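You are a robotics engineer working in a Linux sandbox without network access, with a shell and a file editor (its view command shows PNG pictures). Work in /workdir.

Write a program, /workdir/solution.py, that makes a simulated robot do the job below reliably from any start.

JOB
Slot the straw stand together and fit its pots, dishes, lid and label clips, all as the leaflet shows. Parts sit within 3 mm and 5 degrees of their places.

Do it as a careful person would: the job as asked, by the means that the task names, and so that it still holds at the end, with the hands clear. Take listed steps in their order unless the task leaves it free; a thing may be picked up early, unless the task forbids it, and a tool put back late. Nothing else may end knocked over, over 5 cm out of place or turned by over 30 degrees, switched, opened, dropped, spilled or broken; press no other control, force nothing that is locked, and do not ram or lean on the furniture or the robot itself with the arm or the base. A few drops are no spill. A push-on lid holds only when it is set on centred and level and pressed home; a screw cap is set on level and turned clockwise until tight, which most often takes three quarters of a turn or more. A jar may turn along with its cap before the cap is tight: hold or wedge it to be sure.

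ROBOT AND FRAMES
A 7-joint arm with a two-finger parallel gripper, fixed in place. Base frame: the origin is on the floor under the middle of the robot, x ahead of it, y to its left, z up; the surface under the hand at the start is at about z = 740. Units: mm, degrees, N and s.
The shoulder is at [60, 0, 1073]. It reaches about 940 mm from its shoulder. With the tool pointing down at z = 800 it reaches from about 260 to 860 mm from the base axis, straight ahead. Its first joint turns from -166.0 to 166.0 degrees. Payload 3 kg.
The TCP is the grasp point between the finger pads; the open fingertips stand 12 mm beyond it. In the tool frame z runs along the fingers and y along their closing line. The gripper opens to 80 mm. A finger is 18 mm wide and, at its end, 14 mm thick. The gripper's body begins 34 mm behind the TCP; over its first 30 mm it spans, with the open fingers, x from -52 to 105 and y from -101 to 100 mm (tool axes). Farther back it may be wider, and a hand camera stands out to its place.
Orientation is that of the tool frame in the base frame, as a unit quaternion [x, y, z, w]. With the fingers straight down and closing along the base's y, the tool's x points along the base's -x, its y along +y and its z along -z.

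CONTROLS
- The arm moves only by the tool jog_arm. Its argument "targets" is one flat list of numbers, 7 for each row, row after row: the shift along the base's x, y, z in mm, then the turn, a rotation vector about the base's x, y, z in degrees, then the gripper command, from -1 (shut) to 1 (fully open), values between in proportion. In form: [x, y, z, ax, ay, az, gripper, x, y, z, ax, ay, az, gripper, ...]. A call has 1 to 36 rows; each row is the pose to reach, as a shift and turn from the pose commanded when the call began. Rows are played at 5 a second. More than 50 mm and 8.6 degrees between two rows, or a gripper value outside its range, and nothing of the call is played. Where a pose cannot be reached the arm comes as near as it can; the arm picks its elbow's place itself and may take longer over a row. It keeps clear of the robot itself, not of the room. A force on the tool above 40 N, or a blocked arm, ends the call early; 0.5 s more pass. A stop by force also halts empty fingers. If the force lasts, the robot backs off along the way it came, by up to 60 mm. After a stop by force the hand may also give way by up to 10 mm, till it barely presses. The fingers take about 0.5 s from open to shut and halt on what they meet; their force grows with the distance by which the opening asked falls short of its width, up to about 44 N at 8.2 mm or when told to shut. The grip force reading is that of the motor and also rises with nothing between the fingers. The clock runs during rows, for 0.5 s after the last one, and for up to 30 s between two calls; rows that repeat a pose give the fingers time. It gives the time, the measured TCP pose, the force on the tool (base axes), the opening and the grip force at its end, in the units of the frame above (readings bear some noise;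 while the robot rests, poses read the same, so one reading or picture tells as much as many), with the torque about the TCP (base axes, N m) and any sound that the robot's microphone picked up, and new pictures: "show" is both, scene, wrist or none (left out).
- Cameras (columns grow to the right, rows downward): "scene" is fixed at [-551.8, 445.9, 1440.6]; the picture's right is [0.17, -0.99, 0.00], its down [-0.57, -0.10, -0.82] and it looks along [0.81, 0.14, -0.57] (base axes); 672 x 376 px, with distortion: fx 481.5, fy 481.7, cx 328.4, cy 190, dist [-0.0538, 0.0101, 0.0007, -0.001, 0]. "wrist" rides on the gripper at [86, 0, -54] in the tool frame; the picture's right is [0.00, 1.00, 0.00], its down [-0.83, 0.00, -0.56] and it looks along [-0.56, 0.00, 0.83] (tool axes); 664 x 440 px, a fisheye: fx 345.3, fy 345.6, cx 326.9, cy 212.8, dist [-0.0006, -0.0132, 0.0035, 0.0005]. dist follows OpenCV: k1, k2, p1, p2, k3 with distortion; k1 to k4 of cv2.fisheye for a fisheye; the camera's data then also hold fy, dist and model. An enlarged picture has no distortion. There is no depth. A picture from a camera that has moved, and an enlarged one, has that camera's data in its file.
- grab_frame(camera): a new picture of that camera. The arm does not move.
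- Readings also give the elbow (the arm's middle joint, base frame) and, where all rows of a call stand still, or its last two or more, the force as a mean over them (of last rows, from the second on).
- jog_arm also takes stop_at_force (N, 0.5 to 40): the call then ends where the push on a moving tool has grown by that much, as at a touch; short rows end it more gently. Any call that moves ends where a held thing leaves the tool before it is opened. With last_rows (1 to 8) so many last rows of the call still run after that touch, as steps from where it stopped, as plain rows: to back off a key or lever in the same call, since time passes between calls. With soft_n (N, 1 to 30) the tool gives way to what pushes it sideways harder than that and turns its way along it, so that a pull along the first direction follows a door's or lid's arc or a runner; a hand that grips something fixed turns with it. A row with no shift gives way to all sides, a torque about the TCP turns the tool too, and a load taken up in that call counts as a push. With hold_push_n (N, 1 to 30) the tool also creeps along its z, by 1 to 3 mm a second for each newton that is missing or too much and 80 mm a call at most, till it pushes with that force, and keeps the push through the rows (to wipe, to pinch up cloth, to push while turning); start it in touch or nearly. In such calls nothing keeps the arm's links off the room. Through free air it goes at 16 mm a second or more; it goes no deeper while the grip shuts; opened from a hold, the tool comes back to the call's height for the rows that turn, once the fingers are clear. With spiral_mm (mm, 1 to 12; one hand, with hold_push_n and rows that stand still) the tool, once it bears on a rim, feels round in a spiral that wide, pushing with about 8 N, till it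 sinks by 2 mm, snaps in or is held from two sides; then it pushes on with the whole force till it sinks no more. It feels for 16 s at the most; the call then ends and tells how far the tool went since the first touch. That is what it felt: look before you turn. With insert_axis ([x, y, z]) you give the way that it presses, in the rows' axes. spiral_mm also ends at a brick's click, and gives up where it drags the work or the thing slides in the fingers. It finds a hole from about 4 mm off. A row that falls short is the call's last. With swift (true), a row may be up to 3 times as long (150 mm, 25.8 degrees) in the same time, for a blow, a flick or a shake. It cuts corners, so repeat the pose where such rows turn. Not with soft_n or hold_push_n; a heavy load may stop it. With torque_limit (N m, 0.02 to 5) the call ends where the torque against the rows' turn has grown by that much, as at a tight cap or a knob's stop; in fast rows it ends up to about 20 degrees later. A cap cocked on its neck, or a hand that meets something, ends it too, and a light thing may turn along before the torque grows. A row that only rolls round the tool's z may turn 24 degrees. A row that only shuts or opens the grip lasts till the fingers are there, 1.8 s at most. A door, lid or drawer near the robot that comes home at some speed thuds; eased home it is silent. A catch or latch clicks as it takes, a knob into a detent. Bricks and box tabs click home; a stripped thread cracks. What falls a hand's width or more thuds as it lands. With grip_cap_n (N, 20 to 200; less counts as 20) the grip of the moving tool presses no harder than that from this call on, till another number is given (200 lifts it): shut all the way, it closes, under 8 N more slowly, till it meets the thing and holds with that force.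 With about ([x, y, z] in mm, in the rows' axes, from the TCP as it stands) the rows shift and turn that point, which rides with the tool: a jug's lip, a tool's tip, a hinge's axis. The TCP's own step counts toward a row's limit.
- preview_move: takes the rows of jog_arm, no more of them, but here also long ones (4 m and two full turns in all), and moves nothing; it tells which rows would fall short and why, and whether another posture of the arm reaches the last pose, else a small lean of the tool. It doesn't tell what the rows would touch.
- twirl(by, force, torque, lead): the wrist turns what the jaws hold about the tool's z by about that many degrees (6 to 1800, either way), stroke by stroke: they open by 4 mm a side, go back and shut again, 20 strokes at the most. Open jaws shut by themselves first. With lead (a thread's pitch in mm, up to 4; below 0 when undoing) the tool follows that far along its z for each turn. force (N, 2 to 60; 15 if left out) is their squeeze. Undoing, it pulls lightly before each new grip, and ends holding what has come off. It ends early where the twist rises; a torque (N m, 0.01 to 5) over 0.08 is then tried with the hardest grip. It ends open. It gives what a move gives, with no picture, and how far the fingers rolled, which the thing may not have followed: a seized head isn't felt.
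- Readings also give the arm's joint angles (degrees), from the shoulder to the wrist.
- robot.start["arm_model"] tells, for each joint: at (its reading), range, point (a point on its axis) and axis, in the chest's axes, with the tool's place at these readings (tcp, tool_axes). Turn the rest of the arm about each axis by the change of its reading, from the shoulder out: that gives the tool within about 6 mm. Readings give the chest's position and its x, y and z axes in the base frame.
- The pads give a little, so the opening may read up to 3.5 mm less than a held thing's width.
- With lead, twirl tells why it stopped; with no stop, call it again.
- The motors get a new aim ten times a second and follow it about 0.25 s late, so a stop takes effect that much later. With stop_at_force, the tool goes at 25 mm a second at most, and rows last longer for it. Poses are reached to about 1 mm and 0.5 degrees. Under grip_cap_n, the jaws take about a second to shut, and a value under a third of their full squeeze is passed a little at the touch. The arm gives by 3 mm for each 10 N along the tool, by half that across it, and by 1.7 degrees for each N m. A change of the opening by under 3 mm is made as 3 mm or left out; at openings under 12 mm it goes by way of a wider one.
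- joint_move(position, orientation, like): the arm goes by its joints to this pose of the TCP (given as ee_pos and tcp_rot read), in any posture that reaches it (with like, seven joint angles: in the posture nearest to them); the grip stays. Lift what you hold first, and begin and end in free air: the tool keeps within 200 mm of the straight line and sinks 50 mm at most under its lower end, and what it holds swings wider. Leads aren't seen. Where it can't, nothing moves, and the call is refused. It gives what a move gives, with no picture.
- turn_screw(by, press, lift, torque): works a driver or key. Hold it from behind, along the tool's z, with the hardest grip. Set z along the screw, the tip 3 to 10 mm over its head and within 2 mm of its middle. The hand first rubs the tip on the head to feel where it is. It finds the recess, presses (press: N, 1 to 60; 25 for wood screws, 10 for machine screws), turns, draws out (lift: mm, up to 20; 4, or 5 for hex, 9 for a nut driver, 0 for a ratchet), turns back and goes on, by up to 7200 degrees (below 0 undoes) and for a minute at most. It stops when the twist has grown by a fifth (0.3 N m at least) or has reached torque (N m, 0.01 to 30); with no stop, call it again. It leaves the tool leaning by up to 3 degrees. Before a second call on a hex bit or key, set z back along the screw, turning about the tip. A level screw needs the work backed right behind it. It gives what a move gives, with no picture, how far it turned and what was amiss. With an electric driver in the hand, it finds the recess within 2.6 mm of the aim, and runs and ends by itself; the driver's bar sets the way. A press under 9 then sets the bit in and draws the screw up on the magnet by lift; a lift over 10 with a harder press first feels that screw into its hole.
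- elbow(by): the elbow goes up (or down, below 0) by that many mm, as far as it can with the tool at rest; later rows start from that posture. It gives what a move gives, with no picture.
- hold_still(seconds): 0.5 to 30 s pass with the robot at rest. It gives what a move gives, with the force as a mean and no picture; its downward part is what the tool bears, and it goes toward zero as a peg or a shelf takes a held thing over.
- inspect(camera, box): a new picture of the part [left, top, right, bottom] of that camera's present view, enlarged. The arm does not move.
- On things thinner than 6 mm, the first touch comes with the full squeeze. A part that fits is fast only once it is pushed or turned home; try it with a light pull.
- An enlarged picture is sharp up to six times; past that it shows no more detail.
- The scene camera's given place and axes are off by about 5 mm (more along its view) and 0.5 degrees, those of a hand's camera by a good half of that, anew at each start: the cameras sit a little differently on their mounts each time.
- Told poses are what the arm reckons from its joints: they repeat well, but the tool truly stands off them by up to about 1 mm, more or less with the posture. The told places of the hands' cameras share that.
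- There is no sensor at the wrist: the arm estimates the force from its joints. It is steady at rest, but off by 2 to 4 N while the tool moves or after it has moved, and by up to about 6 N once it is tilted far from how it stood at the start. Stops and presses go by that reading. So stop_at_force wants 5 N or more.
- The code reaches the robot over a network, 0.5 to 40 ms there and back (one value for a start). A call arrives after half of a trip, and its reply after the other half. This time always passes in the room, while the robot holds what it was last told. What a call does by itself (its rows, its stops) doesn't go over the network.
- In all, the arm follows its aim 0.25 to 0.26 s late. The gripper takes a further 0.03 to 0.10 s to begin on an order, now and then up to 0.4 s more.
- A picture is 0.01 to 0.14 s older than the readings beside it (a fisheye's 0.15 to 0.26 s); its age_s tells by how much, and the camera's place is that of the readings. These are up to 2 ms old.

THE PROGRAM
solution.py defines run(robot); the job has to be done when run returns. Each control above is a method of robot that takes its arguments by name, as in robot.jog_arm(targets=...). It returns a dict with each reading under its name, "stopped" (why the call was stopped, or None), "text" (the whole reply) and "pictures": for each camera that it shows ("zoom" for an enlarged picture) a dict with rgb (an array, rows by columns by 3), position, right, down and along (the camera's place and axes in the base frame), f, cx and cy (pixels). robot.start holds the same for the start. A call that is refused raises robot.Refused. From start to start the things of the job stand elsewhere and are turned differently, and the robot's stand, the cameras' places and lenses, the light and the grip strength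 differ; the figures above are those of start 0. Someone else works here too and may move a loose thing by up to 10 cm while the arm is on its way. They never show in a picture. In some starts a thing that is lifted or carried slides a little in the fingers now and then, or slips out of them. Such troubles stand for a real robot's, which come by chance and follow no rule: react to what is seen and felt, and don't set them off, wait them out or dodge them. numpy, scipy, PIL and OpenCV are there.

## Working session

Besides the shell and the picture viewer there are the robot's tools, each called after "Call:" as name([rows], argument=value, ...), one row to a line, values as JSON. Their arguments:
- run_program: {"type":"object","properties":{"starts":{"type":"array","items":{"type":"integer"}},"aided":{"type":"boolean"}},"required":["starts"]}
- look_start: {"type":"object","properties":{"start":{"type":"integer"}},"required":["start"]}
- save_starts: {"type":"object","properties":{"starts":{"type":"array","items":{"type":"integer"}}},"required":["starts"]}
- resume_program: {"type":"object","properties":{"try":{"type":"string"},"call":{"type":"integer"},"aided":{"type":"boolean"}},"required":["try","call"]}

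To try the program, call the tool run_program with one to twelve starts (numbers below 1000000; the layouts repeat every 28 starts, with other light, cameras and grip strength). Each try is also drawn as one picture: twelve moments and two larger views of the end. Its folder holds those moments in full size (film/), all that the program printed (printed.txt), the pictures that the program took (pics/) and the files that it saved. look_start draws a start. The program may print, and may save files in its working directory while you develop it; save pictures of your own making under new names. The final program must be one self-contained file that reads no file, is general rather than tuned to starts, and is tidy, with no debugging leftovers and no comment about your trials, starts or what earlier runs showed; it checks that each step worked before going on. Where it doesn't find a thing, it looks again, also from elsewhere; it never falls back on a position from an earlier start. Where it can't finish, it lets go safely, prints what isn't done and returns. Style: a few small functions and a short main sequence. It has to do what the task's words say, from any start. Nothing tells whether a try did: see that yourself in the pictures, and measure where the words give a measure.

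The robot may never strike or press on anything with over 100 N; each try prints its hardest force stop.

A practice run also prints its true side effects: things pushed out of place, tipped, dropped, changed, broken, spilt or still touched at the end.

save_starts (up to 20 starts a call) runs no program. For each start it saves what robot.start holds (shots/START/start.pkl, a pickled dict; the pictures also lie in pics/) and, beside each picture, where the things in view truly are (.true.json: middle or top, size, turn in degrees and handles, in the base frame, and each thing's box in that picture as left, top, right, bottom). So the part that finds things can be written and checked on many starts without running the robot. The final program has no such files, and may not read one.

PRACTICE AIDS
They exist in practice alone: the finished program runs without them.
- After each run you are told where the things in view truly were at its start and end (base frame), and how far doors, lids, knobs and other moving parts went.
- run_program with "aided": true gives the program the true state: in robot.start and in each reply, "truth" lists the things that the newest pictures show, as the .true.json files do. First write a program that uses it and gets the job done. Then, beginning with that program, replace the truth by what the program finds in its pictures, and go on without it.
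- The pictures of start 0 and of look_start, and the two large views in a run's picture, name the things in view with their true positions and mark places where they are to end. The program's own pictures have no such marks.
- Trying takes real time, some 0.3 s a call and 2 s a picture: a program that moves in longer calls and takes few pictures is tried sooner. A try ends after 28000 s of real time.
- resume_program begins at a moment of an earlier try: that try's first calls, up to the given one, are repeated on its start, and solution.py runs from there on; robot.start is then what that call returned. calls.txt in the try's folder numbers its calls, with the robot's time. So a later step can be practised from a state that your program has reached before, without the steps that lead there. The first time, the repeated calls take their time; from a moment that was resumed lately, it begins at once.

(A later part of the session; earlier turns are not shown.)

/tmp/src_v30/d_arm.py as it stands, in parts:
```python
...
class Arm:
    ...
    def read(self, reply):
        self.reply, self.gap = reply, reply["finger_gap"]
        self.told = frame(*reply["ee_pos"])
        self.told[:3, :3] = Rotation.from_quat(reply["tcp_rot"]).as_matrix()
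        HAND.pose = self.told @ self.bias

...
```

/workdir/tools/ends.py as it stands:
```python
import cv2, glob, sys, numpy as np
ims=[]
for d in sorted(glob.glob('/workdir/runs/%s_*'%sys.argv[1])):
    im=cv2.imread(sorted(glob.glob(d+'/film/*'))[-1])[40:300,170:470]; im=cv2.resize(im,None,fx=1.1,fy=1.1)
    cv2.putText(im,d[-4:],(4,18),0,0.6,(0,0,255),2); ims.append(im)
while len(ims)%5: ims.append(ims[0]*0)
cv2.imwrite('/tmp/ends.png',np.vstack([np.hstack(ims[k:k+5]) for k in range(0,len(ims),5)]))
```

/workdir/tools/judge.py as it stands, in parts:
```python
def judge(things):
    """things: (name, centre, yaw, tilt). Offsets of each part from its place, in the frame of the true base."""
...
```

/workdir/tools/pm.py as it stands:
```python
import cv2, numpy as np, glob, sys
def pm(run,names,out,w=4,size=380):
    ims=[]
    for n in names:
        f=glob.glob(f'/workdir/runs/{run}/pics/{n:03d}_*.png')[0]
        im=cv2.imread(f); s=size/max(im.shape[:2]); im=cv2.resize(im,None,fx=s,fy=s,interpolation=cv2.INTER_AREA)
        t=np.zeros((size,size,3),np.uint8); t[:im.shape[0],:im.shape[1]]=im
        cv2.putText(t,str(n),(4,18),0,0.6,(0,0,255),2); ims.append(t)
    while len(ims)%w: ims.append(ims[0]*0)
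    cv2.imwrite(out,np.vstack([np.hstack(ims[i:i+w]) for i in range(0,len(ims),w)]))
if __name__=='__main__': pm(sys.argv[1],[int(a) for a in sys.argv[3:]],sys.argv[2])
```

View /tmp/ends.png

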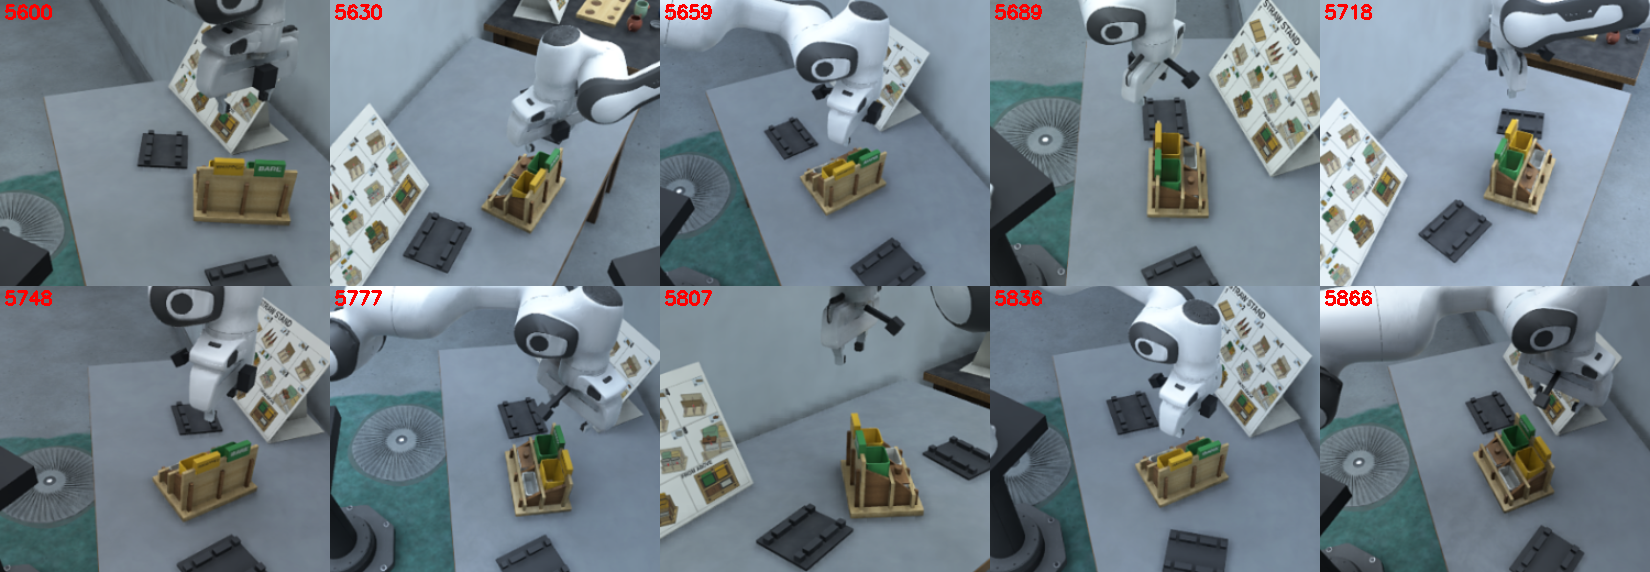

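Call:
run_program(starts=[6175,6205,6234,6264,6293,6323,6352,6382,6393,6422], aided=false)

```text
start 6175: the program ran to its end; ended at 709 s after 369 calls; force stops 0; side effects: none; picture: runs/042_start6175/film.png
truly, at the start (base frame, mm): stand base middle [491.0, 432.0, 749.0], turned -64.0 degrees; cross panel middle [270.0, 673.0, 798.0], turned -52.0 degrees; low slotted board middle [695.0, 249.0, 766.0], turned -45.0 degrees; cross panel middle [301.0, 632.0, 798.0], turned -52.0 degrees; medium slotted board middle [732.0, 286.0, 781.0], turned -45.0 degrees; cross panel middle [333.0, 591.0, 798.0], turned -52.0 degrees; tall slotted board middle [769.0, 323.0, 808.0], turned -45.0 degrees; green straw pot middle [660.0, 552.0, 790.0], turned 149.0 degrees; sugar dish middle [588.0, 265.0, 763.0], turned -52.0 degrees; green label clip middle [553.0, 611.0, 757.0], turned -33.0 degrees; yellow straw pot middle [277.0, 810.0, 790.0], turned -24.0 degrees; sugar dish middle [793.0, 439.0, 763.0], turned -23.0 degrees; yellow label clip middle [171.0, 702.0, 757.0], turned -151.0 degrees; dish lid middle [636.0, 146.0, 754.0], turned 105.0 degrees; panel rest middle [301.0, 632.0, 751.0], turned 38.0 degrees
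truly, at the end (base frame, mm): stand base middle [486.0, 431.0, 749.0], turned -63.0 degrees; cross panel middle [486.0, 431.0, 798.0], turned 117.0 degrees; low slotted board middle [534.0, 455.0, 776.0], turned -63.0 degrees; cross panel middle [524.0, 356.0, 798.0], turned 117.0 degrees; medium slotted board middle [493.0, 435.0, 791.0], turned -63.0 degrees; cross panel middle [448.0, 506.0, 798.0], turned 117.0 degrees; tall slotted board middle [438.0, 407.0, 818.0], turned 117.0 degrees; green straw pot middle [485.0, 383.0, 808.0], turned -63.0 degrees; green label clip middle [457.0, 370.0, 883.0], turned -63.0 degrees; yellow straw pot middle [447.0, 458.0, 808.0], turned 117.0 degrees; sugar dish middle [495.0, 483.0, 781.0], turned -63.0 degrees; yellow label clip middle [420.0, 445.0, 883.0], turned -63.0 degrees; dish lid middle [532.0, 408.0, 811.0], turned 117.0 degrees; panel rest middle [301.0, 632.0, 751.0], turned 38.0 degrees
The stand is built.

start 6205: the program ran to its end; ended at 974 s after 496 calls; force stops 0; side effects: none; picture: runs/042_start6205/film.png
truly, at the start (base frame, mm): stand base middle [743.0, -77.0, 749.0], turned 34.0 degrees; cross panel middle [710.0, 205.0, 798.0], turned -87.0 degrees; low slotted board middle [645.0, -351.0, 766.0], turned -92.0 degrees; cross panel middle [713.0, 153.0, 798.0], turned -87.0 degrees; medium slotted board middle [697.0, -352.0, 781.0], turned -92.0 degrees; cross panel middle [716.0, 101.0, 798.0], turned -87.0 degrees; tall slotted board middle [749.0, -354.0, 808.0], turned -92.0 degrees; green straw pot middle [549.0, 103.0, 790.0], turned -82.0 degrees; sugar dish middle [548.0, -190.0, 763.0], turned -134.0 degrees; green label clip middle [575.0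, 349.0, 757.0], turned 42.0 degrees; yellow straw pot middle [821.0, 343.0, 790.0], turned 53.0 degrees; sugar dish middle [845.0, -236.0, 763.0], turned 0.0 degrees; yellow label clip middle [833.0, 187.0, 757.0], turned 65.0 degrees; dish lid middle [556.0, -49.0, 754.0], turned -69.0 degrees; panel rest middle [713.0, 153.0, 751.0], turned 3.0 degrees
truly, at the end (base frame, mm): stand base middle [740.0, -74.0, 749.0], turned 34.0 degrees; cross panel middle [741.0, -74.0, 798.0], turned -146.0 degrees; low slotted board middle [710.0, -30.0, 776.0], turned -146.0 degrees; cross panel middle [810.0, -27.0, 798.0], turned -146.0 degrees; medium slotted board middle [736.0, -68.0, 791.0], turned -146.0 degrees; cross panel middle [671.0, -121.0, 798.0], turned -146.0 degrees; tall slotted board middle [771.0, -119.0, 818.0], turned 34.0 degrees; green straw pot middle [788.0, -69.0, 808.0], turned -146.0 degrees; sugar dish middle [759.0, -25.0, 781.0], turned 34.0 degrees; green label clip middle [806.0, -94.0, 883.0], turned -146.0 degrees; yellow straw pot middle [718.0, -116.0, 808.0], turned 34.0 degrees; sugar dish middle [688.0, -71.0, 781.0], turned 34.0 degrees; yellow label clip middle [737.0, -142.0, 883.0], turned -145.0 degrees; dish lid middle [759.0, -25.0, 811.0], turned -146.0 degrees; board rest middle [697.0, -352.0, 751.0], turned -92.0 degrees; panel rest middle [713.0, 153.0, 751.0], turned 3.0 degrees
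yellow clip: stopped in row 6: the held thing left the tool; the commanded pose is now the measured one
yellow clip: stopped in row 22: the held thing left the tool; the commanded pose is now the measured one
The stand is built.

start 6234: the program ran to its end; ended at 663 s after 341 calls; force stops 0; side effects: none; picture: runs/042_start6234/film.png
truly, at the start (base frame, mm): stand base middle [581.0, 355.0, 749.0], turned -30.0 degrees; cross panel middle [370.0, 552.0, 798.0], turned -37.0 degrees; low slotted board middle [743.0, 135.0, 766.0], turned -60.0 degrees; cross panel middle [412.0, 520.0, 798.0], turned -37.0 degrees; medium slotted board middle [788.0, 161.0, 781.0], turned -60.0 degrees; cross panel middle [454.0, 489.0, 798.0], turned -37.0 degrees; tall slotted board middle [833.0, 187.0, 808.0], turned -60.0 degrees; green straw pot middle [355.0, 384.0, 790.0], turned -44.0 degrees; sugar dish middle [640.0, 17.0, 763.0], turned -32.0 degrees; green label clip middle [517.0, 590.0, 757.0], turned 96.0 degrees; yellow straw pot middle [235.0, 618.0, 790.0], turned 105.0 degrees; sugar dish middle [659.0, 103.0, 763.0], turned 132.0 degrees; yellow label clip middle [369.0, 715.0, 757.0], turned -102.0 degrees; dish lid middle [273.0, 452.0, 754.0], turned -127.0 degrees; panel rest middle [412.0, 520.0, 751.0], turned 53.0 degrees
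truly, at the end (base frame, mm): stand base middle [578.0, 350.0, 749.0], turned -30.0 degrees; cross panel middle [578.0, 350.0, 798.0], turned 150.0 degrees; low slotted board middle [605.0, 397.0, 776.0], turned 150.0 degrees; cross panel middle [651.0, 308.0, 798.0], turned 150.0 degrees; medium slotted board middle [582.0, 357.0, 791.0], turned 150.0 degrees; cross panel middle [506.0, 392.0, 798.0], turned 150.0 degrees; tall slotted board middle [551.0, 303.0, 818.0], turned 150.0 degrees; green straw pot middle [602.0, 309.0, 808.0], turned -30.0 degrees; sugar dish middle [630.0, 356.0, 781.0], turned -30.0 degrees; green label clip middle [587.0, 283.0, 883.0], turned 150.0 degrees; yellow straw pot middle [531.0, 351.0, 808.0], turned -30.0 degrees; sugar dish middle [558.0, 399.0, 781.0], turned 150.0 degrees; yellow label clip middle [514.0, 325.0, 883.0], turned -30.0 degrees; dish lid middle [630.0, 356.0, 811.0], turned 150.0 degrees; panel rest middle [412.0, 521.0, 751.0], turned 53.0 degrees; board rest middle [787.0, 161.0, 751.0], turned -60.0 degrees
The stand is built.

start 6264: the program ran to its end; ended at 746 s after 383 calls; force stops 0; side effects: none; picture: runs/042_start6264/film.png
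truly, at the start (base frame, mm): stand base middle [721.0, 444.0, 749.0], turned -112.0 degrees; cross panel middle [470.0, 652.0, 798.0], turned -66.0 degrees; low slotted board middle [808.0, 188.0, 766.0], turned -38.0 degrees; cross panel middle [491.0, 604.0, 798.0], turned -66.0 degrees; medium slotted board middle [840.0, 229.0, 781.0], turned -38.0 degrees; cross panel middle [513.0, 557.0, 798.0], turned -66.0 degrees; tall slotted board middle [873.0, 270.0, 808.0], turned -38.0 degrees; green straw pot middle [414.0, 446.0, 790.0], turned -31.0 degrees; sugar dish middle [626.0, 269.0, 763.0], turned -45.0 degrees; green label clip middle [347.0, 552.0, 757.0], turned 73.0 degrees; yellow straw pot middle [220.0, 569.0, 790.0], turned 61.0 degrees; sugar dish middle [698.0, 83.0, 763.0], turned 129.0 degrees; yellow label clip middle [395.0, 715.0, 757.0], turned 64.0 degrees; dish lid middle [422.0, 315.0, 754.0], turned -47.0 degrees
truly, at the end (base frame, mm): stand base middle [683.0, 423.0, 749.0], turned -112.0 degrees; cross panel middle [683.0, 422.0, 798.0], turned -112.0 degrees; low slotted board middle [634.0, 443.0, 776.0], turned 68.0 degrees; cross panel middle [715.0, 500.0, 798.0], turned -112.0 degrees; medium slotted board middle [676.0, 426.0, 791.0], turned 68.0 degrees; cross panel middle [652.0, 345.0, 798.0], turned -112.0 degrees; tall slotted board middle [733.0, 402.0, 818.0], turned 68.0 degrees; green straw pot middle [720.0, 451.0, 808.0], turned 68.0 degrees; sugar dish middle [671.0, 472.0, 781.0], turned -112.0 degrees; green label clip middle [749.0, 441.0, 883.0], turned 68.0 degrees; yellow straw pot middle [688.0, 376.0, 808.0], turned -113.0 degrees; sugar dish middle [639.0, 395.0, 781.0], turned 68.0 degrees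; yellow label clip middle [718.0, 364.0, 883.0], turned 68.0 degrees; dish lid middle [670.0, 472.0, 811.0], turned 68.0 degrees; board rest middle [840.0, 229.0, 751.0], turned -38.0 degrees
green pot: it is not where it was
The stand is built.

start 6293: the program ran to its end; ended at 789 s after 421 calls; force stops 2, the hardest at 44 N; side effects: none; picture: runs/042_start6293/film.png
truly, at the start (base frame, mm): stand base middle [471.0, 549.0, 749.0], turned 49.0 degrees; cross panel middle [271.0, 677.0, 798.0], turned -45.0 degrees; low slotted board middle [678.0, 232.0, 766.0], turned -32.0 degrees; cross panel middle [308.0, 640.0, 798.0], turned -45.0 degrees; medium slotted board middle [706.0, 276.0, 781.0], turned -32.0 degrees; cross panel middle [344.0, 603.0, 798.0], turned -45.0 degrees; tall slotted board middle [733.0, 321.0, 808.0], turned -32.0 degrees; green straw pot middle [228.0, 464.0, 790.0], turned 152.0 degrees; sugar dish middle [583.0, 354.0, 763.0], turned 38.0 degrees; green label clip middle [184.0, 547.0, 757.0], turned -125.0 degrees; yellow straw pot middle [259.0, 796.0, 790.0], turned -55.0 degrees; sugar dish middle [571.0, 205.0, 763.0], turned 100.0 degrees; yellow label clip middle [99.0, 612.0, 757.0], turned 30.0 degrees; dish lid middle [375.0, 330.0, 754.0], turned 149.0 degrees; panel rest middle [308.0, 640.0, 751.0], turned 45.0 degrees
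truly, at the end (base frame, mm): stand base middle [474.0, 548.0, 749.0], turned 50.0 degrees; cross panel middle [474.0, 548.0, 798.0], turned 50.0 degrees; low slotted board middle [515.0, 513.0, 776.0], turned -130.0 degrees; cross panel middle [420.0, 484.0, 798.0], turned 50.0 degrees; medium slotted board middle [480.0, 543.0, 791.0], turned 50.0 degrees; cross panel middle [529.0, 612.0, 798.0], turned 50.0 degrees; tall slotted board middle [433.0, 583.0, 818.0], turned 50.0 degrees; green straw pot middle [430.0, 533.0, 808.0], turned 50.0 degrees; sugar dish middle [525.0, 560.0, 781.0], turned 50.0 degrees; green label clip middle [406.0, 551.0, 883.0], turned 50.0 degrees; yellow straw pot middle [484.0, 596.0, 808.0], turned -130.0 degrees; sugar dish middle [471.0, 496.0, 781.0], turned 50.0 degrees; yellow label clip middle [460.0, 615.0, 883.0], turned -130.0 degrees; dish lid middle [471.0, 497.0, 811.0], turned -130.0 degrees; panel rest middle [308.0, 639.0, 751.0], turned 45.0 degrees; leaflet middle [470.0, 939.0, 873.0], turned -33.0 degrees
lid: it does not go in
The stand is built.

start 6323: the program ran to its end; ended at 703 s after 378 calls; force stops 0; side effects: none; picture: runs/042_start6323/film.png
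truly, at the start (base frame, mm): stand base middle [623.0, 113.0, 749.0], turned 95.0 degrees; cross panel middle [569.0, 412.0, 798.0], turned -64.0 degrees; low slotted board middle [533.0, -175.0, 766.0], turned -103.0 degrees; cross panel middle [591.0, 365.0, 798.0], turned -64.0 degrees; medium slotted board middle [584.0, -187.0, 781.0], turned -103.0 degrees; cross panel middle [614.0, 318.0, 798.0], turned -64.0 degrees; tall slotted board middle [635.0, -199.0, 808.0], turned -103.0 degrees; green straw pot middle [378.0, 115.0, 790.0], turned 102.0 degrees; sugar dish middle [485.0, -14.0, 763.0], turned 120.0 degrees; green label clip middle [665.0, 523.0, 757.0], turned 121.0 degrees; yellow straw pot middle [448.0, 529.0, 790.0], turned 66.0 degrees; sugar dish middle [430.0, -200.0, 763.0], turned 28.0 degrees; yellow label clip middle [471.0, 285.0, 757.0], turned 83.0 degrees; dish lid middle [470.0, 133.0, 754.0], turned 162.0 degrees; board rest middle [584.0, -187.0, 751.0], turned -103.0 degrees
truly, at the end (base frame, mm): stand base middle [618.0, 113.0, 749.0], turned 95.0 degrees; cross panel middle [618.0, 113.0, 798.0], turned -85.0 degrees; low slotted board middle [564.0, 109.0, 776.0], turned -85.0 degrees; cross panel middle [611.0, 197.0, 798.0], turned -85.0 degrees; medium slotted board middle [610.0, 113.0, 791.0], turned 95.0 degrees; cross panel middle [625.0, 30.0, 798.0], turned -85.0 degrees; tall slotted board middle [671.0, 118.0, 818.0], turned -85.0 degrees; green straw pot middle [636.0, 157.0, 808.0], turned -85.0 degrees; sugar dish middle [591.0, 69.0, 781.0], turned -85.0 degrees; green label clip middle [668.0, 160.0, 883.0], turned -85.0 degrees; yellow straw pot middle [644.0, 74.0, 808.0], turned 95.0 degrees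; sugar dish middle [583.0, 153.0, 781.0], turned -85.0 degrees; yellow label clip middle [675.0, 76.0, 883.0], turned -85.0 degrees; dish lid middle [583.0, 153.0, 811.0], turned 95.0 degrees; board rest middle [584.0, -187.0, 751.0], turned -103.0 degrees; panel rest middle [590.0, 366.0, 751.0], turned 25.0 degrees
medium board: stopped in row 4: the held thing left the tool; the commanded pose is now the measured one
The stand is built.

start 6352: the program ran to its end; ended at 685 s after 368 calls; force stops 0; side effects: none; picture: runs/042_start6352/film.png
truly, at the start (base frame, mm): stand base middle [651.0, 294.0, 749.0], turned -56.0 degrees; cross panel middle [406.0, 515.0, 798.0], turned -12.0 degrees; low slotted board middle [880.0, 130.0, 766.0], turned -18.0 degrees; cross panel middle [457.0, 505.0, 798.0], turned -12.0 degrees; medium slotted board middle [896.0, 179.0, 781.0], turned -18.0 degrees; cross panel middle [508.0, 495.0, 798.0], turned -12.0 degrees; tall slotted board middle [913.0, 229.0, 808.0], turned -18.0 degrees; green straw pot middle [249.0, 483.0, 790.0], turned -155.0 degrees; sugar dish middle [591.0, 124.0, 763.0], turned 163.0 degrees; green label clip middle [296.0, 576.0, 757.0], turned 48.0 degrees; yellow straw pot middle [353.0, 345.0, 790.0], turned 26.0 degrees; sugar dish middle [716.0, 40.0, 763.0], turned 98.0 degrees; yellow label clip middle [691.0, 473.0, 757.0], turned -32.0 degrees; dish lid middle [469.0, 263.0, 754.0], turned -26.0 degrees
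truly, at the end (base frame, mm): stand base middle [615.0, 275.0, 749.0], turned -56.0 degrees; cross panel middle [615.0, 275.0, 798.0], turned -56.0 degrees; low slotted board middle [570.0, 245.0, 776.0], turned -56.0 degrees; cross panel middle [568.0, 346.0, 798.0], turned -56.0 degrees; medium slotted board middle [608.0, 271.0, 791.0], turned 124.0 degrees; cross panel middle [661.0, 206.0, 798.0], turned -56.0 degrees; tall slotted board middle [659.0, 306.0, 818.0], turned -56.0 degrees; green straw pot middle [609.0, 323.0, 808.0], turned 124.0 degrees; sugar dish middle [565.0, 294.0, 781.0], turned -56.0 degrees; green label clip middle [637.0, 340.0, 883.0], turned -56.0 degrees; yellow straw pot middle [656.0, 253.0, 808.0], turned -56.0 degrees; sugar dish middle [612.0, 223.0, 781.0], turned 124.0 degrees; yellow label clip middle [683.0, 270.0, 883.0], turned 123.0 degrees; dish lid middle [565.0, 294.0, 811.0], turned -56.0 degrees; board rest middle [897.0, 180.0, 751.0], turned -18.0 degrees; panel rest middle [457.0, 505.0, 751.0], turned 78.0 degrees
lid: it is not where it was
The stand is built.

start 6382: the program ran to its end; ended at 778 s after 392 calls; force stops 0; side effects: none; picture: runs/042_start6382/film.png
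truly, at the start (base frame, mm): stand base middle [568.0, 520.0, 749.0], turned -130.0 degrees; cross panel middle [422.0, 715.0, 798.0], turned -41.0 degrees; low slotted board middle [730.0, 283.0, 766.0], turned -70.0 degrees; cross panel middle [461.0, 681.0, 798.0], turned -41.0 degrees; medium slotted board middle [779.0, 300.0, 781.0], turned -70.0 degrees; cross panel middle [500.0, 647.0, 798.0], turned -41.0 degrees; tall slotted board middle [827.0, 318.0, 808.0], turned -70.0 degrees; green straw pot middle [224.0, 652.0, 790.0], turned -49.0 degrees; sugar dish middle [480.0, 329.0, 763.0], turned 7.0 degrees; green label clip middle [242.0, 491.0, 757.0], turned 112.0 degrees; yellow straw pot middle [146.0, 601.0, 790.0], turned -5.0 degrees; sugar dish middle [659.0, 182.0, 763.0], turned -64.0 degrees; yellow label clip middle [371.0, 546.0, 757.0], turned -77.0 degrees; dish lid middle [343.0, 427.0, 754.0], turned -66.0 degrees; panel rest middle [461.0, 681.0, 751.0], turned 49.0 degrees
truly, at the end (base frame, mm): stand base middle [535.0, 494.0, 749.0], turned -129.0 degrees; cross panel middle [535.0, 494.0, 798.0], turned -129.0 degrees; low slotted board middle [493.0, 528.0, 776.0], turned 51.0 degrees; cross panel middle [588.0, 559.0, 798.0], turned -129.0 degrees; medium slotted board middle [529.0, 499.0, 791.0], turned 51.0 degrees; cross panel middle [482.0, 429.0, 798.0], turned -129.0 degrees; tall slotted board middle [577.0, 460.0, 818.0], turned -129.0 degrees; green straw pot middle [578.0, 512.0, 808.0], turned 51.0 degrees; sugar dish middle [483.0, 481.0, 781.0], turned -129.0 degrees; green label clip middle [604.0, 492.0, 883.0], turned 51.0 degrees; yellow straw pot middle [525.0, 446.0, 808.0], turned 51.0 degrees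; sugar dish middle [538.0, 546.0, 781.0], turned -129.0 degrees; yellow label clip middle [551.0, 427.0, 883.0], turned -129.0 degrees; dish lid middle [538.0, 546.0, 811.0], turned -129.0 degrees; board rest middle [777.0, 300.0, 751.0], turned -70.0 degrees; panel rest middle [461.0, 681.0, 751.0], turned 50.0 degrees
medium board: stopped in row 4: the held thing left the tool; the commanded pose is now the measured one
The stand is built.

start 6393: the program ran to its end; ended at 700 s after 373 calls; force stops 0; side effects: none; picture: runs/042_start6393/film.png
truly, at the start (base frame, mm): stand base middle [823.0, -178.0, 749.0], turned -91.0 degrees; cross panel middle [779.0, 130.0, 798.0], turned -84.0 degrees; low slotted board middle [674.0, -442.0, 766.0], turned -70.0 degrees; cross panel middle [784.0, 79.0, 798.0], turned -84.0 degrees; medium slotted board middle [723.0, -424.0, 781.0], turned -70.0 degrees; cross panel middle [790.0, 27.0, 798.0], turned -84.0 degrees; tall slotted board middle [772.0, -407.0, 808.0], turned -70.0 degrees; green straw pot middle [754.0, 293.0, 790.0], turned -177.0 degrees; sugar dish middle [583.0, -261.0, 763.0], turned -69.0 degrees; green label clip middle [608.0, -86.0, 757.0], turned 56.0 degrees; yellow straw pot middle [620.0, 64.0, 790.0], turned 102.0 degrees; sugar dish middle [589.0, -401.0, 763.0], turned 89.0 degrees; yellow label clip middle [813.0, 212.0, 757.0], turned -65.0 degrees; dish lid middle [661.0, -181.0, 754.0], turned 112.0 degrees
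truly, at the end (base frame, mm): stand base middle [782.0, -168.0, 749.0], turned -91.0 degrees; cross panel middle [783.0, -168.0, 798.0], turned -91.0 degrees; low slotted board middle [728.0, -167.0, 776.0], turned -91.0 degrees; cross panel middle [784.0, -84.0, 798.0], turned -91.0 degrees; medium slotted board middle [775.0, -168.0, 791.0], turned -91.0 degrees; cross panel middle [781.0, -252.0, 798.0], turned -91.0 degrees; tall slotted board middle [836.0, -169.0, 818.0], turned -91.0 degrees; green straw pot middle [806.0, -126.0, 808.0], turned 89.0 degrees; sugar dish middle [750.0, -208.0, 781.0], turned -91.0 degrees; green label clip middle [837.0, -126.0, 883.0], turned 89.0 degrees; yellow straw pot middle [804.0, -211.0, 808.0], turned 89.0 degrees; sugar dish middle [753.0, -125.0, 781.0], turned 89.0 degrees; yellow label clip middle [836.0, -211.0, 883.0], turned -91.0 degrees; dish lid middle [753.0, -125.0, 811.0], turned 89.0 degrees; board rest middle [723.0, -425.0, 751.0], turned -70.0 degrees; panel rest middle [784.0, 80.0, 751.0], turned 6.0 degrees
panel: stopped in row 3: the held thing left the tool; the commanded pose is now the measured one
The stand is built.

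start 6422: the program ran to its end; ended at 837 s after 410 calls; force stops 0; side effects: none; picture: runs/042_start6422/film.png
truly, at the start (base frame, mm): stand base middle [631.0, 354.0, 749.0], turned -46.0 degrees; cross panel middle [449.0, 565.0, 798.0], turned -50.0 degrees; low slotted board middle [749.0, 48.0, 766.0], turned -39.0 degrees; cross panel middle [483.0, 525.0, 798.0], turned -50.0 degrees; medium slotted board middle [782.0, 88.0, 781.0], turned -39.0 degrees; cross panel middle [516.0, 485.0, 798.0], turned -50.0 degrees; tall slotted board middle [815.0, 129.0, 808.0], turned -39.0 degrees; green straw pot middle [370.0, 389.0, 790.0], turned 153.0 degrees; sugar dish middle [607.0, 176.0, 763.0], turned 93.0 degrees; green label clip middle [492.0, 313.0, 757.0], turned -172.0 degrees; yellow straw pot middle [357.0, 605.0, 790.0], turned 81.0 degrees; sugar dish middle [732.0, 467.0, 763.0], turned -68.0 degrees; yellow label clip middle [332.0, 698.0, 757.0], turned -116.0 degrees; dish lid middle [652.0, 529.0, 754.0], turned -24.0 degrees
truly, at the end (base frame, mm): stand base middle [626.0, 352.0, 749.0], turned -46.0 degrees; cross panel middle [626.0, 352.0, 798.0], turned 134.0 degrees; low slotted board middle [665.0, 390.0, 776.0], turned 134.0 degrees; cross panel middle [685.0, 292.0, 798.0], turned 134.0 degrees; medium slotted board middle [632.0, 357.0, 791.0], turned -46.0 degrees; cross panel middle [567.0, 412.0, 798.0], turned 134.0 degrees; tall slotted board middle [587.0, 314.0, 818.0], turned 134.0 degrees; green straw pot middle [639.0, 306.0, 808.0], turned -46.0 degrees; sugar dish middle [678.0, 344.0, 781.0], turned -46.0 degrees; green label clip middle [618.0, 284.0, 883.0], turned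 134.0 degrees; yellow straw pot middle [580.0, 366.0, 808.0], turned -46.0 degrees; sugar dish middle [620.0, 404.0, 781.0], turned 134.0 degrees; yellow label clip middle [558.0, 345.0, 883.0], turned -46.0 degrees; dish lid middle [678.0, 345.0, 811.0], turned -46.0 degrees; panel rest middle [483.0, 525.0, 751.0], turned 40.0 degrees
green pot: it is not where it was
The stand is built.
```

```bash
cd /workdir && cat > /tmp/e42.py <<'EOF'
import numpy as np
exec(open('/workdir/tools/judge.py').read())
N=['stand base','cross panel','low slotted board','cross panel','medium slotted board','cross panel','tall slotted board','green straw pot','sugar dish','green label clip','yellow straw pot','sugar dish','yellow label clip','dish lid']
D={6175:"486 431 749 -63 486 431 798 117 534 455 776 -63 524 356 798 117 493 435 791 -63 448 506 798 117 438 407 818 117 485 383 808 -63 457 370 883 -63 447 458 808 117 495 483 781 -63 420 445 883 -63 532 408 811 117",
6205:"740 -74 749 34 741 -74 798 -146 710 -30 776 -146 810 -27 798 -146 736 -68 791 -146 671 -121 798 -146 771 -119 818 34 788 -69 808 -146 759 -25 781 34 806 -94 883 -146 718 -116 808 34 688 -71 781 34 737 -142 883 -145 759 -25 811 -146",
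6234:"578 350 749 -30 578 350 798 150 605 397 776 150 651 308 798 150 582 357 791 150 506 392 798 150 551 303 818 150 602 309 808 -30 630 356 781 -30 587 283 883 150 531 351 808 -30 558 399 781 150 514 325 883 -30 630 356 811 150",
6264:"683 423 749 -112 683 422 798 -112 634 443 776 68 715 500 798 -112 676 426 791 68 652 345 798 -112 733 402 818 68 720 451 808 68 671 472 781 -112 749 441 883 68 688 376 808 -113 639 395 781 68 718 364 883 68 670 472 811 68",
6293:"474 548 749 50 474 548 798 50 515 513 776 -130 420 484 798 50 480 543 791 50 529 612 798 50 433 583 818 50 430 533 808 50 525 560 781 50 406 551 883 50 484 596 808 -130 471 496 781 50 460 615 883 -130 471 497 811 -130",
6323:"618 113 749 95 618 113 798 -85 564 109 776 -85 611 197 798 -85 610 113 791 95 625 30 798 -85 671 118 818 -85 636 157 808 -85 591 69 781 -85 668 160 883 -85 644 74 808 95 583 153 781 -85 675 76 883 -85 583 153 811 95",
6352:"615 275 749 -56 615 275 798 -56 570 245 776 -56 568 346 798 -56 608 271 791 124 661 206 798 -56 659 306 818 -56 609 323 808 124 565 294 781 -56 637 340 883 -56 656 253 808 -56 612 223 781 124 683 270 883 123 565 294 811 -56",
6382:"535 494 749 -129 535 494 798 -129 493 528 776 51 588 559 798 -129 529 499 791 51 482 429 798 -129 577 460 818 -129 578 512 808 51 483 481 781 -129 604 492 883 51 525 446 808 51 538 546 781 -129 551 427 883 -129 538 546 811 -129",
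6393:"782 -168 749 -91 783 -168 798 -91 728 -167 776 -91 784 -84 798 -91 775 -168 791 -91 781 -252 798 -91 836 -169 818 -91 806 -126 808 89 750 -208 781 -91 837 -126 883 89 804 -211 808 89 753 -125 781 89 836 -211 883 -91 753 -125 811 89",
6422:"626 352 749 -46 626 352 798 134 665 390 776 134 685 292 798 134 632 357 791 -46 567 412 798 134 587 314 818 134 639 306 808 -46 678 344 781 -46 618 284 883 134 580 366 808 -46 620 404 781 134 558 345 883 -46 678 345 811 -46"}
for s,t in D.items():
    a=np.array(t.split(),float).reshape(-1,4); names=N if len(a)==14 else N[:8]+N[9:]
    print(s,judge([(n,r[:3].tolist(),r[3],0) for n,r in zip(names,a)]))
EOF
python3 /tmp/e42.py; python3 tools/ends.py 042; ls runs/042_start6293/pics | grep png | sed -n '62,100p' | tr '\n' ' '; echo; ls runs/042_start6175/pics | grep png | tail -16 | tr '\n' ' '
```

```text
6175 listed 12/13 worst 1.6 mm (yellow label clip [0.4, -1.5, 0.0]) turn 0 tilt 0
6205 listed 13/13 worst 1.6 mm (yellow label clip [-1.5, 0.7, 0.0]) turn 1 tilt 0
6234 listed 13/13 worst 1.4 mm (sugar dish [-0.2, -1.4, 0.0]) turn 0 tilt 0
6264 listed 13/13 worst 2.3 mm (green straw pot [2.2, 0.8, 0.0]) turn 1 tilt 0
6293 listed 13/13 worst 2.5 mm (green straw pot [2.2, 1.1, 0.0]) turn 0 tilt 0
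6323 listed 13/13 worst 1.3 mm (green straw pot [-0.3, -1.2, 0.0]) turn 0 tilt 0
6352 listed 13/13 worst 1.8 mm (dish lid [-1.7, 0.2, 0.5]) turn 1 tilt 0
6382 listed 13/13 worst 1.7 mm (yellow straw pot [1.6, -0.6, 0.0]) turn 0 tilt 0
6393 listed 13/13 worst 1.5 mm (sugar dish [-1.4, -0.3, 0.0]) turn 0 tilt 0
6422 listed 13/13 worst 1.8 mm (dish lid [0.8, -1.5, 0.5]) turn 0 tilt 0
295_wrist.png 298_zoom.png 304_zoom.png 307_zoom.png 315_zoom.png 318_wrist.png 321_zoom.png 327_zoom.png 331_zoom.png 337_zoom.png 340_zoom.png 343_zoom.png 349_zoom.png 352_zoom.png 366_wrist.png 370_wrist.png 373_wrist.png 376_wrist.png 379_zoom.png 382_zoom.png 385_zoom.png 389_zoom.png 392_wrist.png 395_zoom.png 401_zoom.png 404_zoom.png 412_zoom.png 415_wrist.png 418_zoom.png 425_zoom.png 428_zoom.png 436_zoom.png 439_wrist.png 442_zoom.png 449_zoom.png 452_zoom.png 460_zoom.png 
336_zoom.png 339_wrist.png 342_zoom.png 349_zoom.png 352_zoom.png 359_zoom.png 362_wrist.png 365_zoom.png 372_zoom.png 375_zoom.png 382_zoom.png 386_wrist.png 389_zoom.png 396_zoom.png 399_zoom.png 406_zoom.png 
```

```bash
cd /workdir && python3 tools/pm.py 042_start6175 /tmp/a.png 336 349 352 359 && python3 tools/pm.py 042_start6293 /tmp/b.png 331 337 343 352 && python3 -c "
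import cv2,numpy as np
cv2.imwrite('/tmp/m.png',np.vstack([cv2.imread('/tmp/a.png'),cv2.imread('/tmp/b.png')]))"
```

```text
(no output)
```

View /tmp/ends.png

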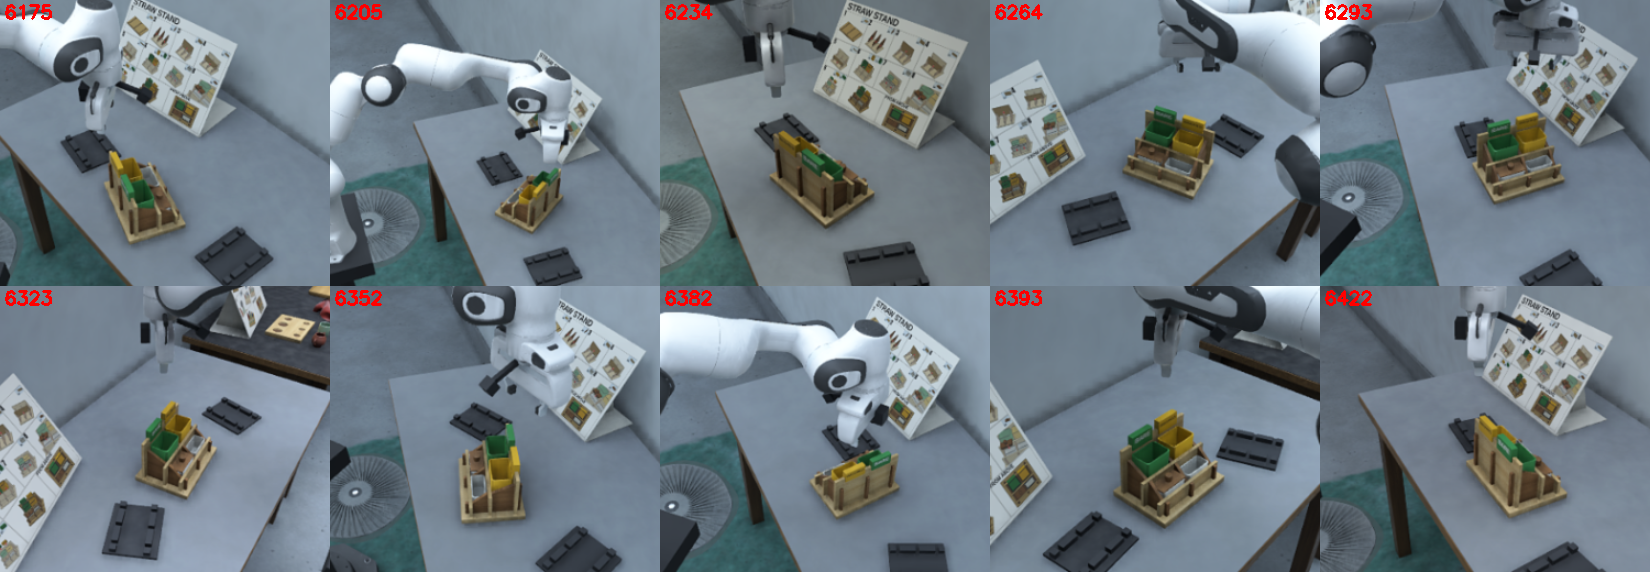

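View /tmp/m.png

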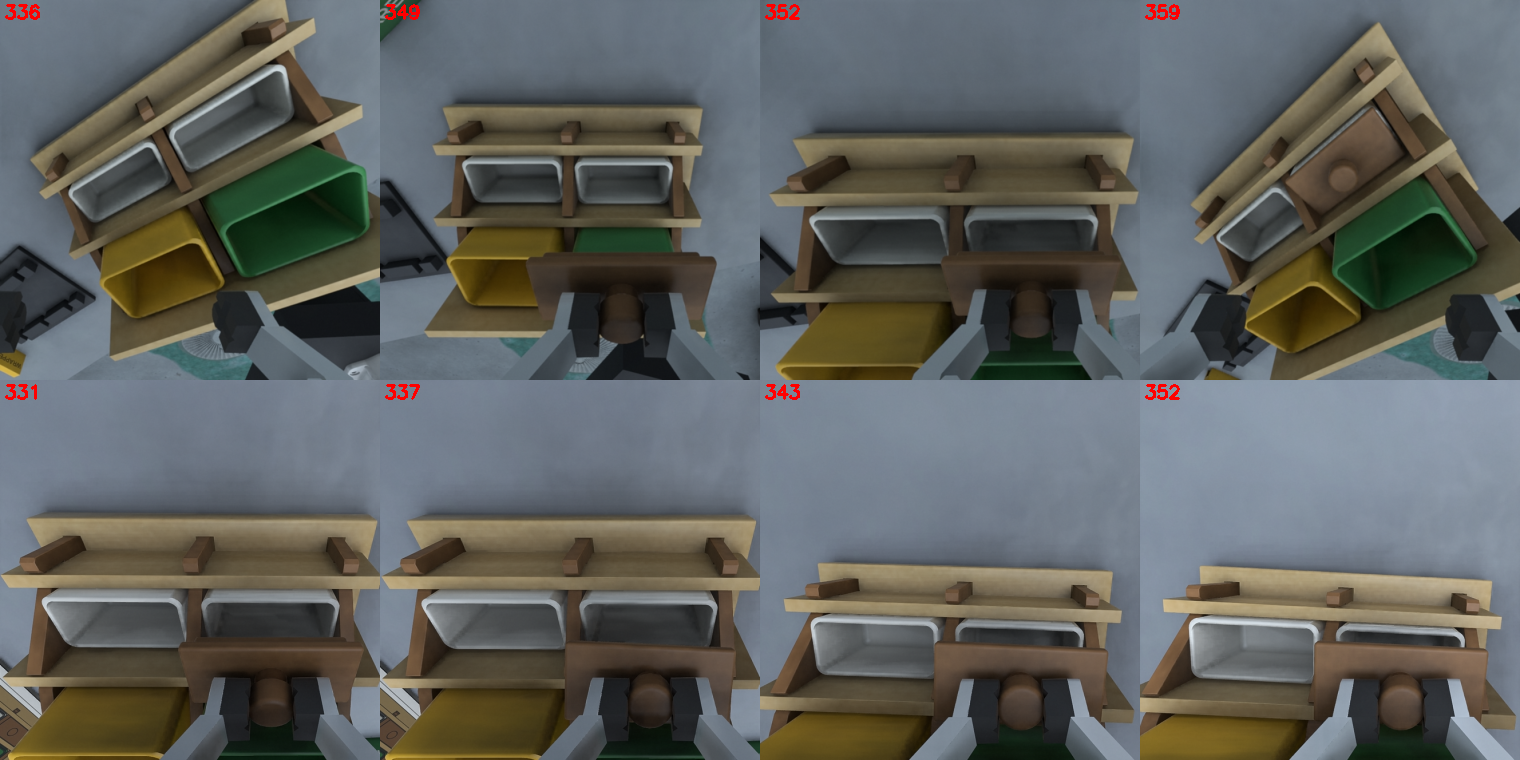

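```bash
cd /workdir && cmp solution.py runs/042_start6175/solution.py && cmp solution.py runs/039_start5013/solution.py && echo "same program"; python3 /tmp/lint.py | head -3; grep -n "#" solution.py | grep -v "^[0-9]*:# ----" | cut -c1-170; grep -nc "open(\|truth\|pickle\|imwrite" solution.py; cat runs/039_*/printed.txt runs/041_*/printed.txt runs/042_*/printed.txt | sed 's/in row [0-9]*//' | cut -d: -f2- | sort | uniq -c; grep -lc "left the tool" runs/039_*/printed.txt runs/041_*/printed.txt runs/042_*/printed.txt | wc -l
```

```text
same program
unused top {'run'}
unused attrs set()
170 functions; longest [(29, 'insert'), (26, 'leap'), (23, 'fit'), (20, 'locate'), (19, 'scores'), (19, '__init__')]
225:LENS = frame(86.2, 0, -54.1) @ frame(pitch=-34.2) @ frame(yaw=90)  # the wrist camera in the tool's frame
226:COLOURS = {  # a stretch of (log red/green, log green/blue), counted from the table's, and its width
632:SKID = 1.0  # how far the arm gives outward as it bears down on something
793:# A grip's pose is the tool's in the part's frame. A squeeze below 0 spreads the fingers inside the part.
794:# The hand comes from above, or else along the normal; it presses on by push mm before it shuts,
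795:# and in shutting it tips the part by tip degrees.
797:Plan = namedtuple("Plan", "cost grip goal drop seat", defaults=(0, None))  # let go by drop above the goal
999:# How far a thing may be off its believed pose, as a rule and at the most:
1003:FOUND = 0.3  # the least score of a search that counts
1004:SEEN, SURE = 0.55, 0.75  # the least share of its outline that shows a thing: where it is expected, and elsewhere
1543:        if height() < 2.5 or entered and "board" in part.name:  # a wedged board would pull the panels up with it
0
      2  it does not go in
      1  it is not home
      6  it is not where it was
     11  stopped : the held thing left the tool; the commanded pose is now the measured one
     30 The stand is built.
9
```

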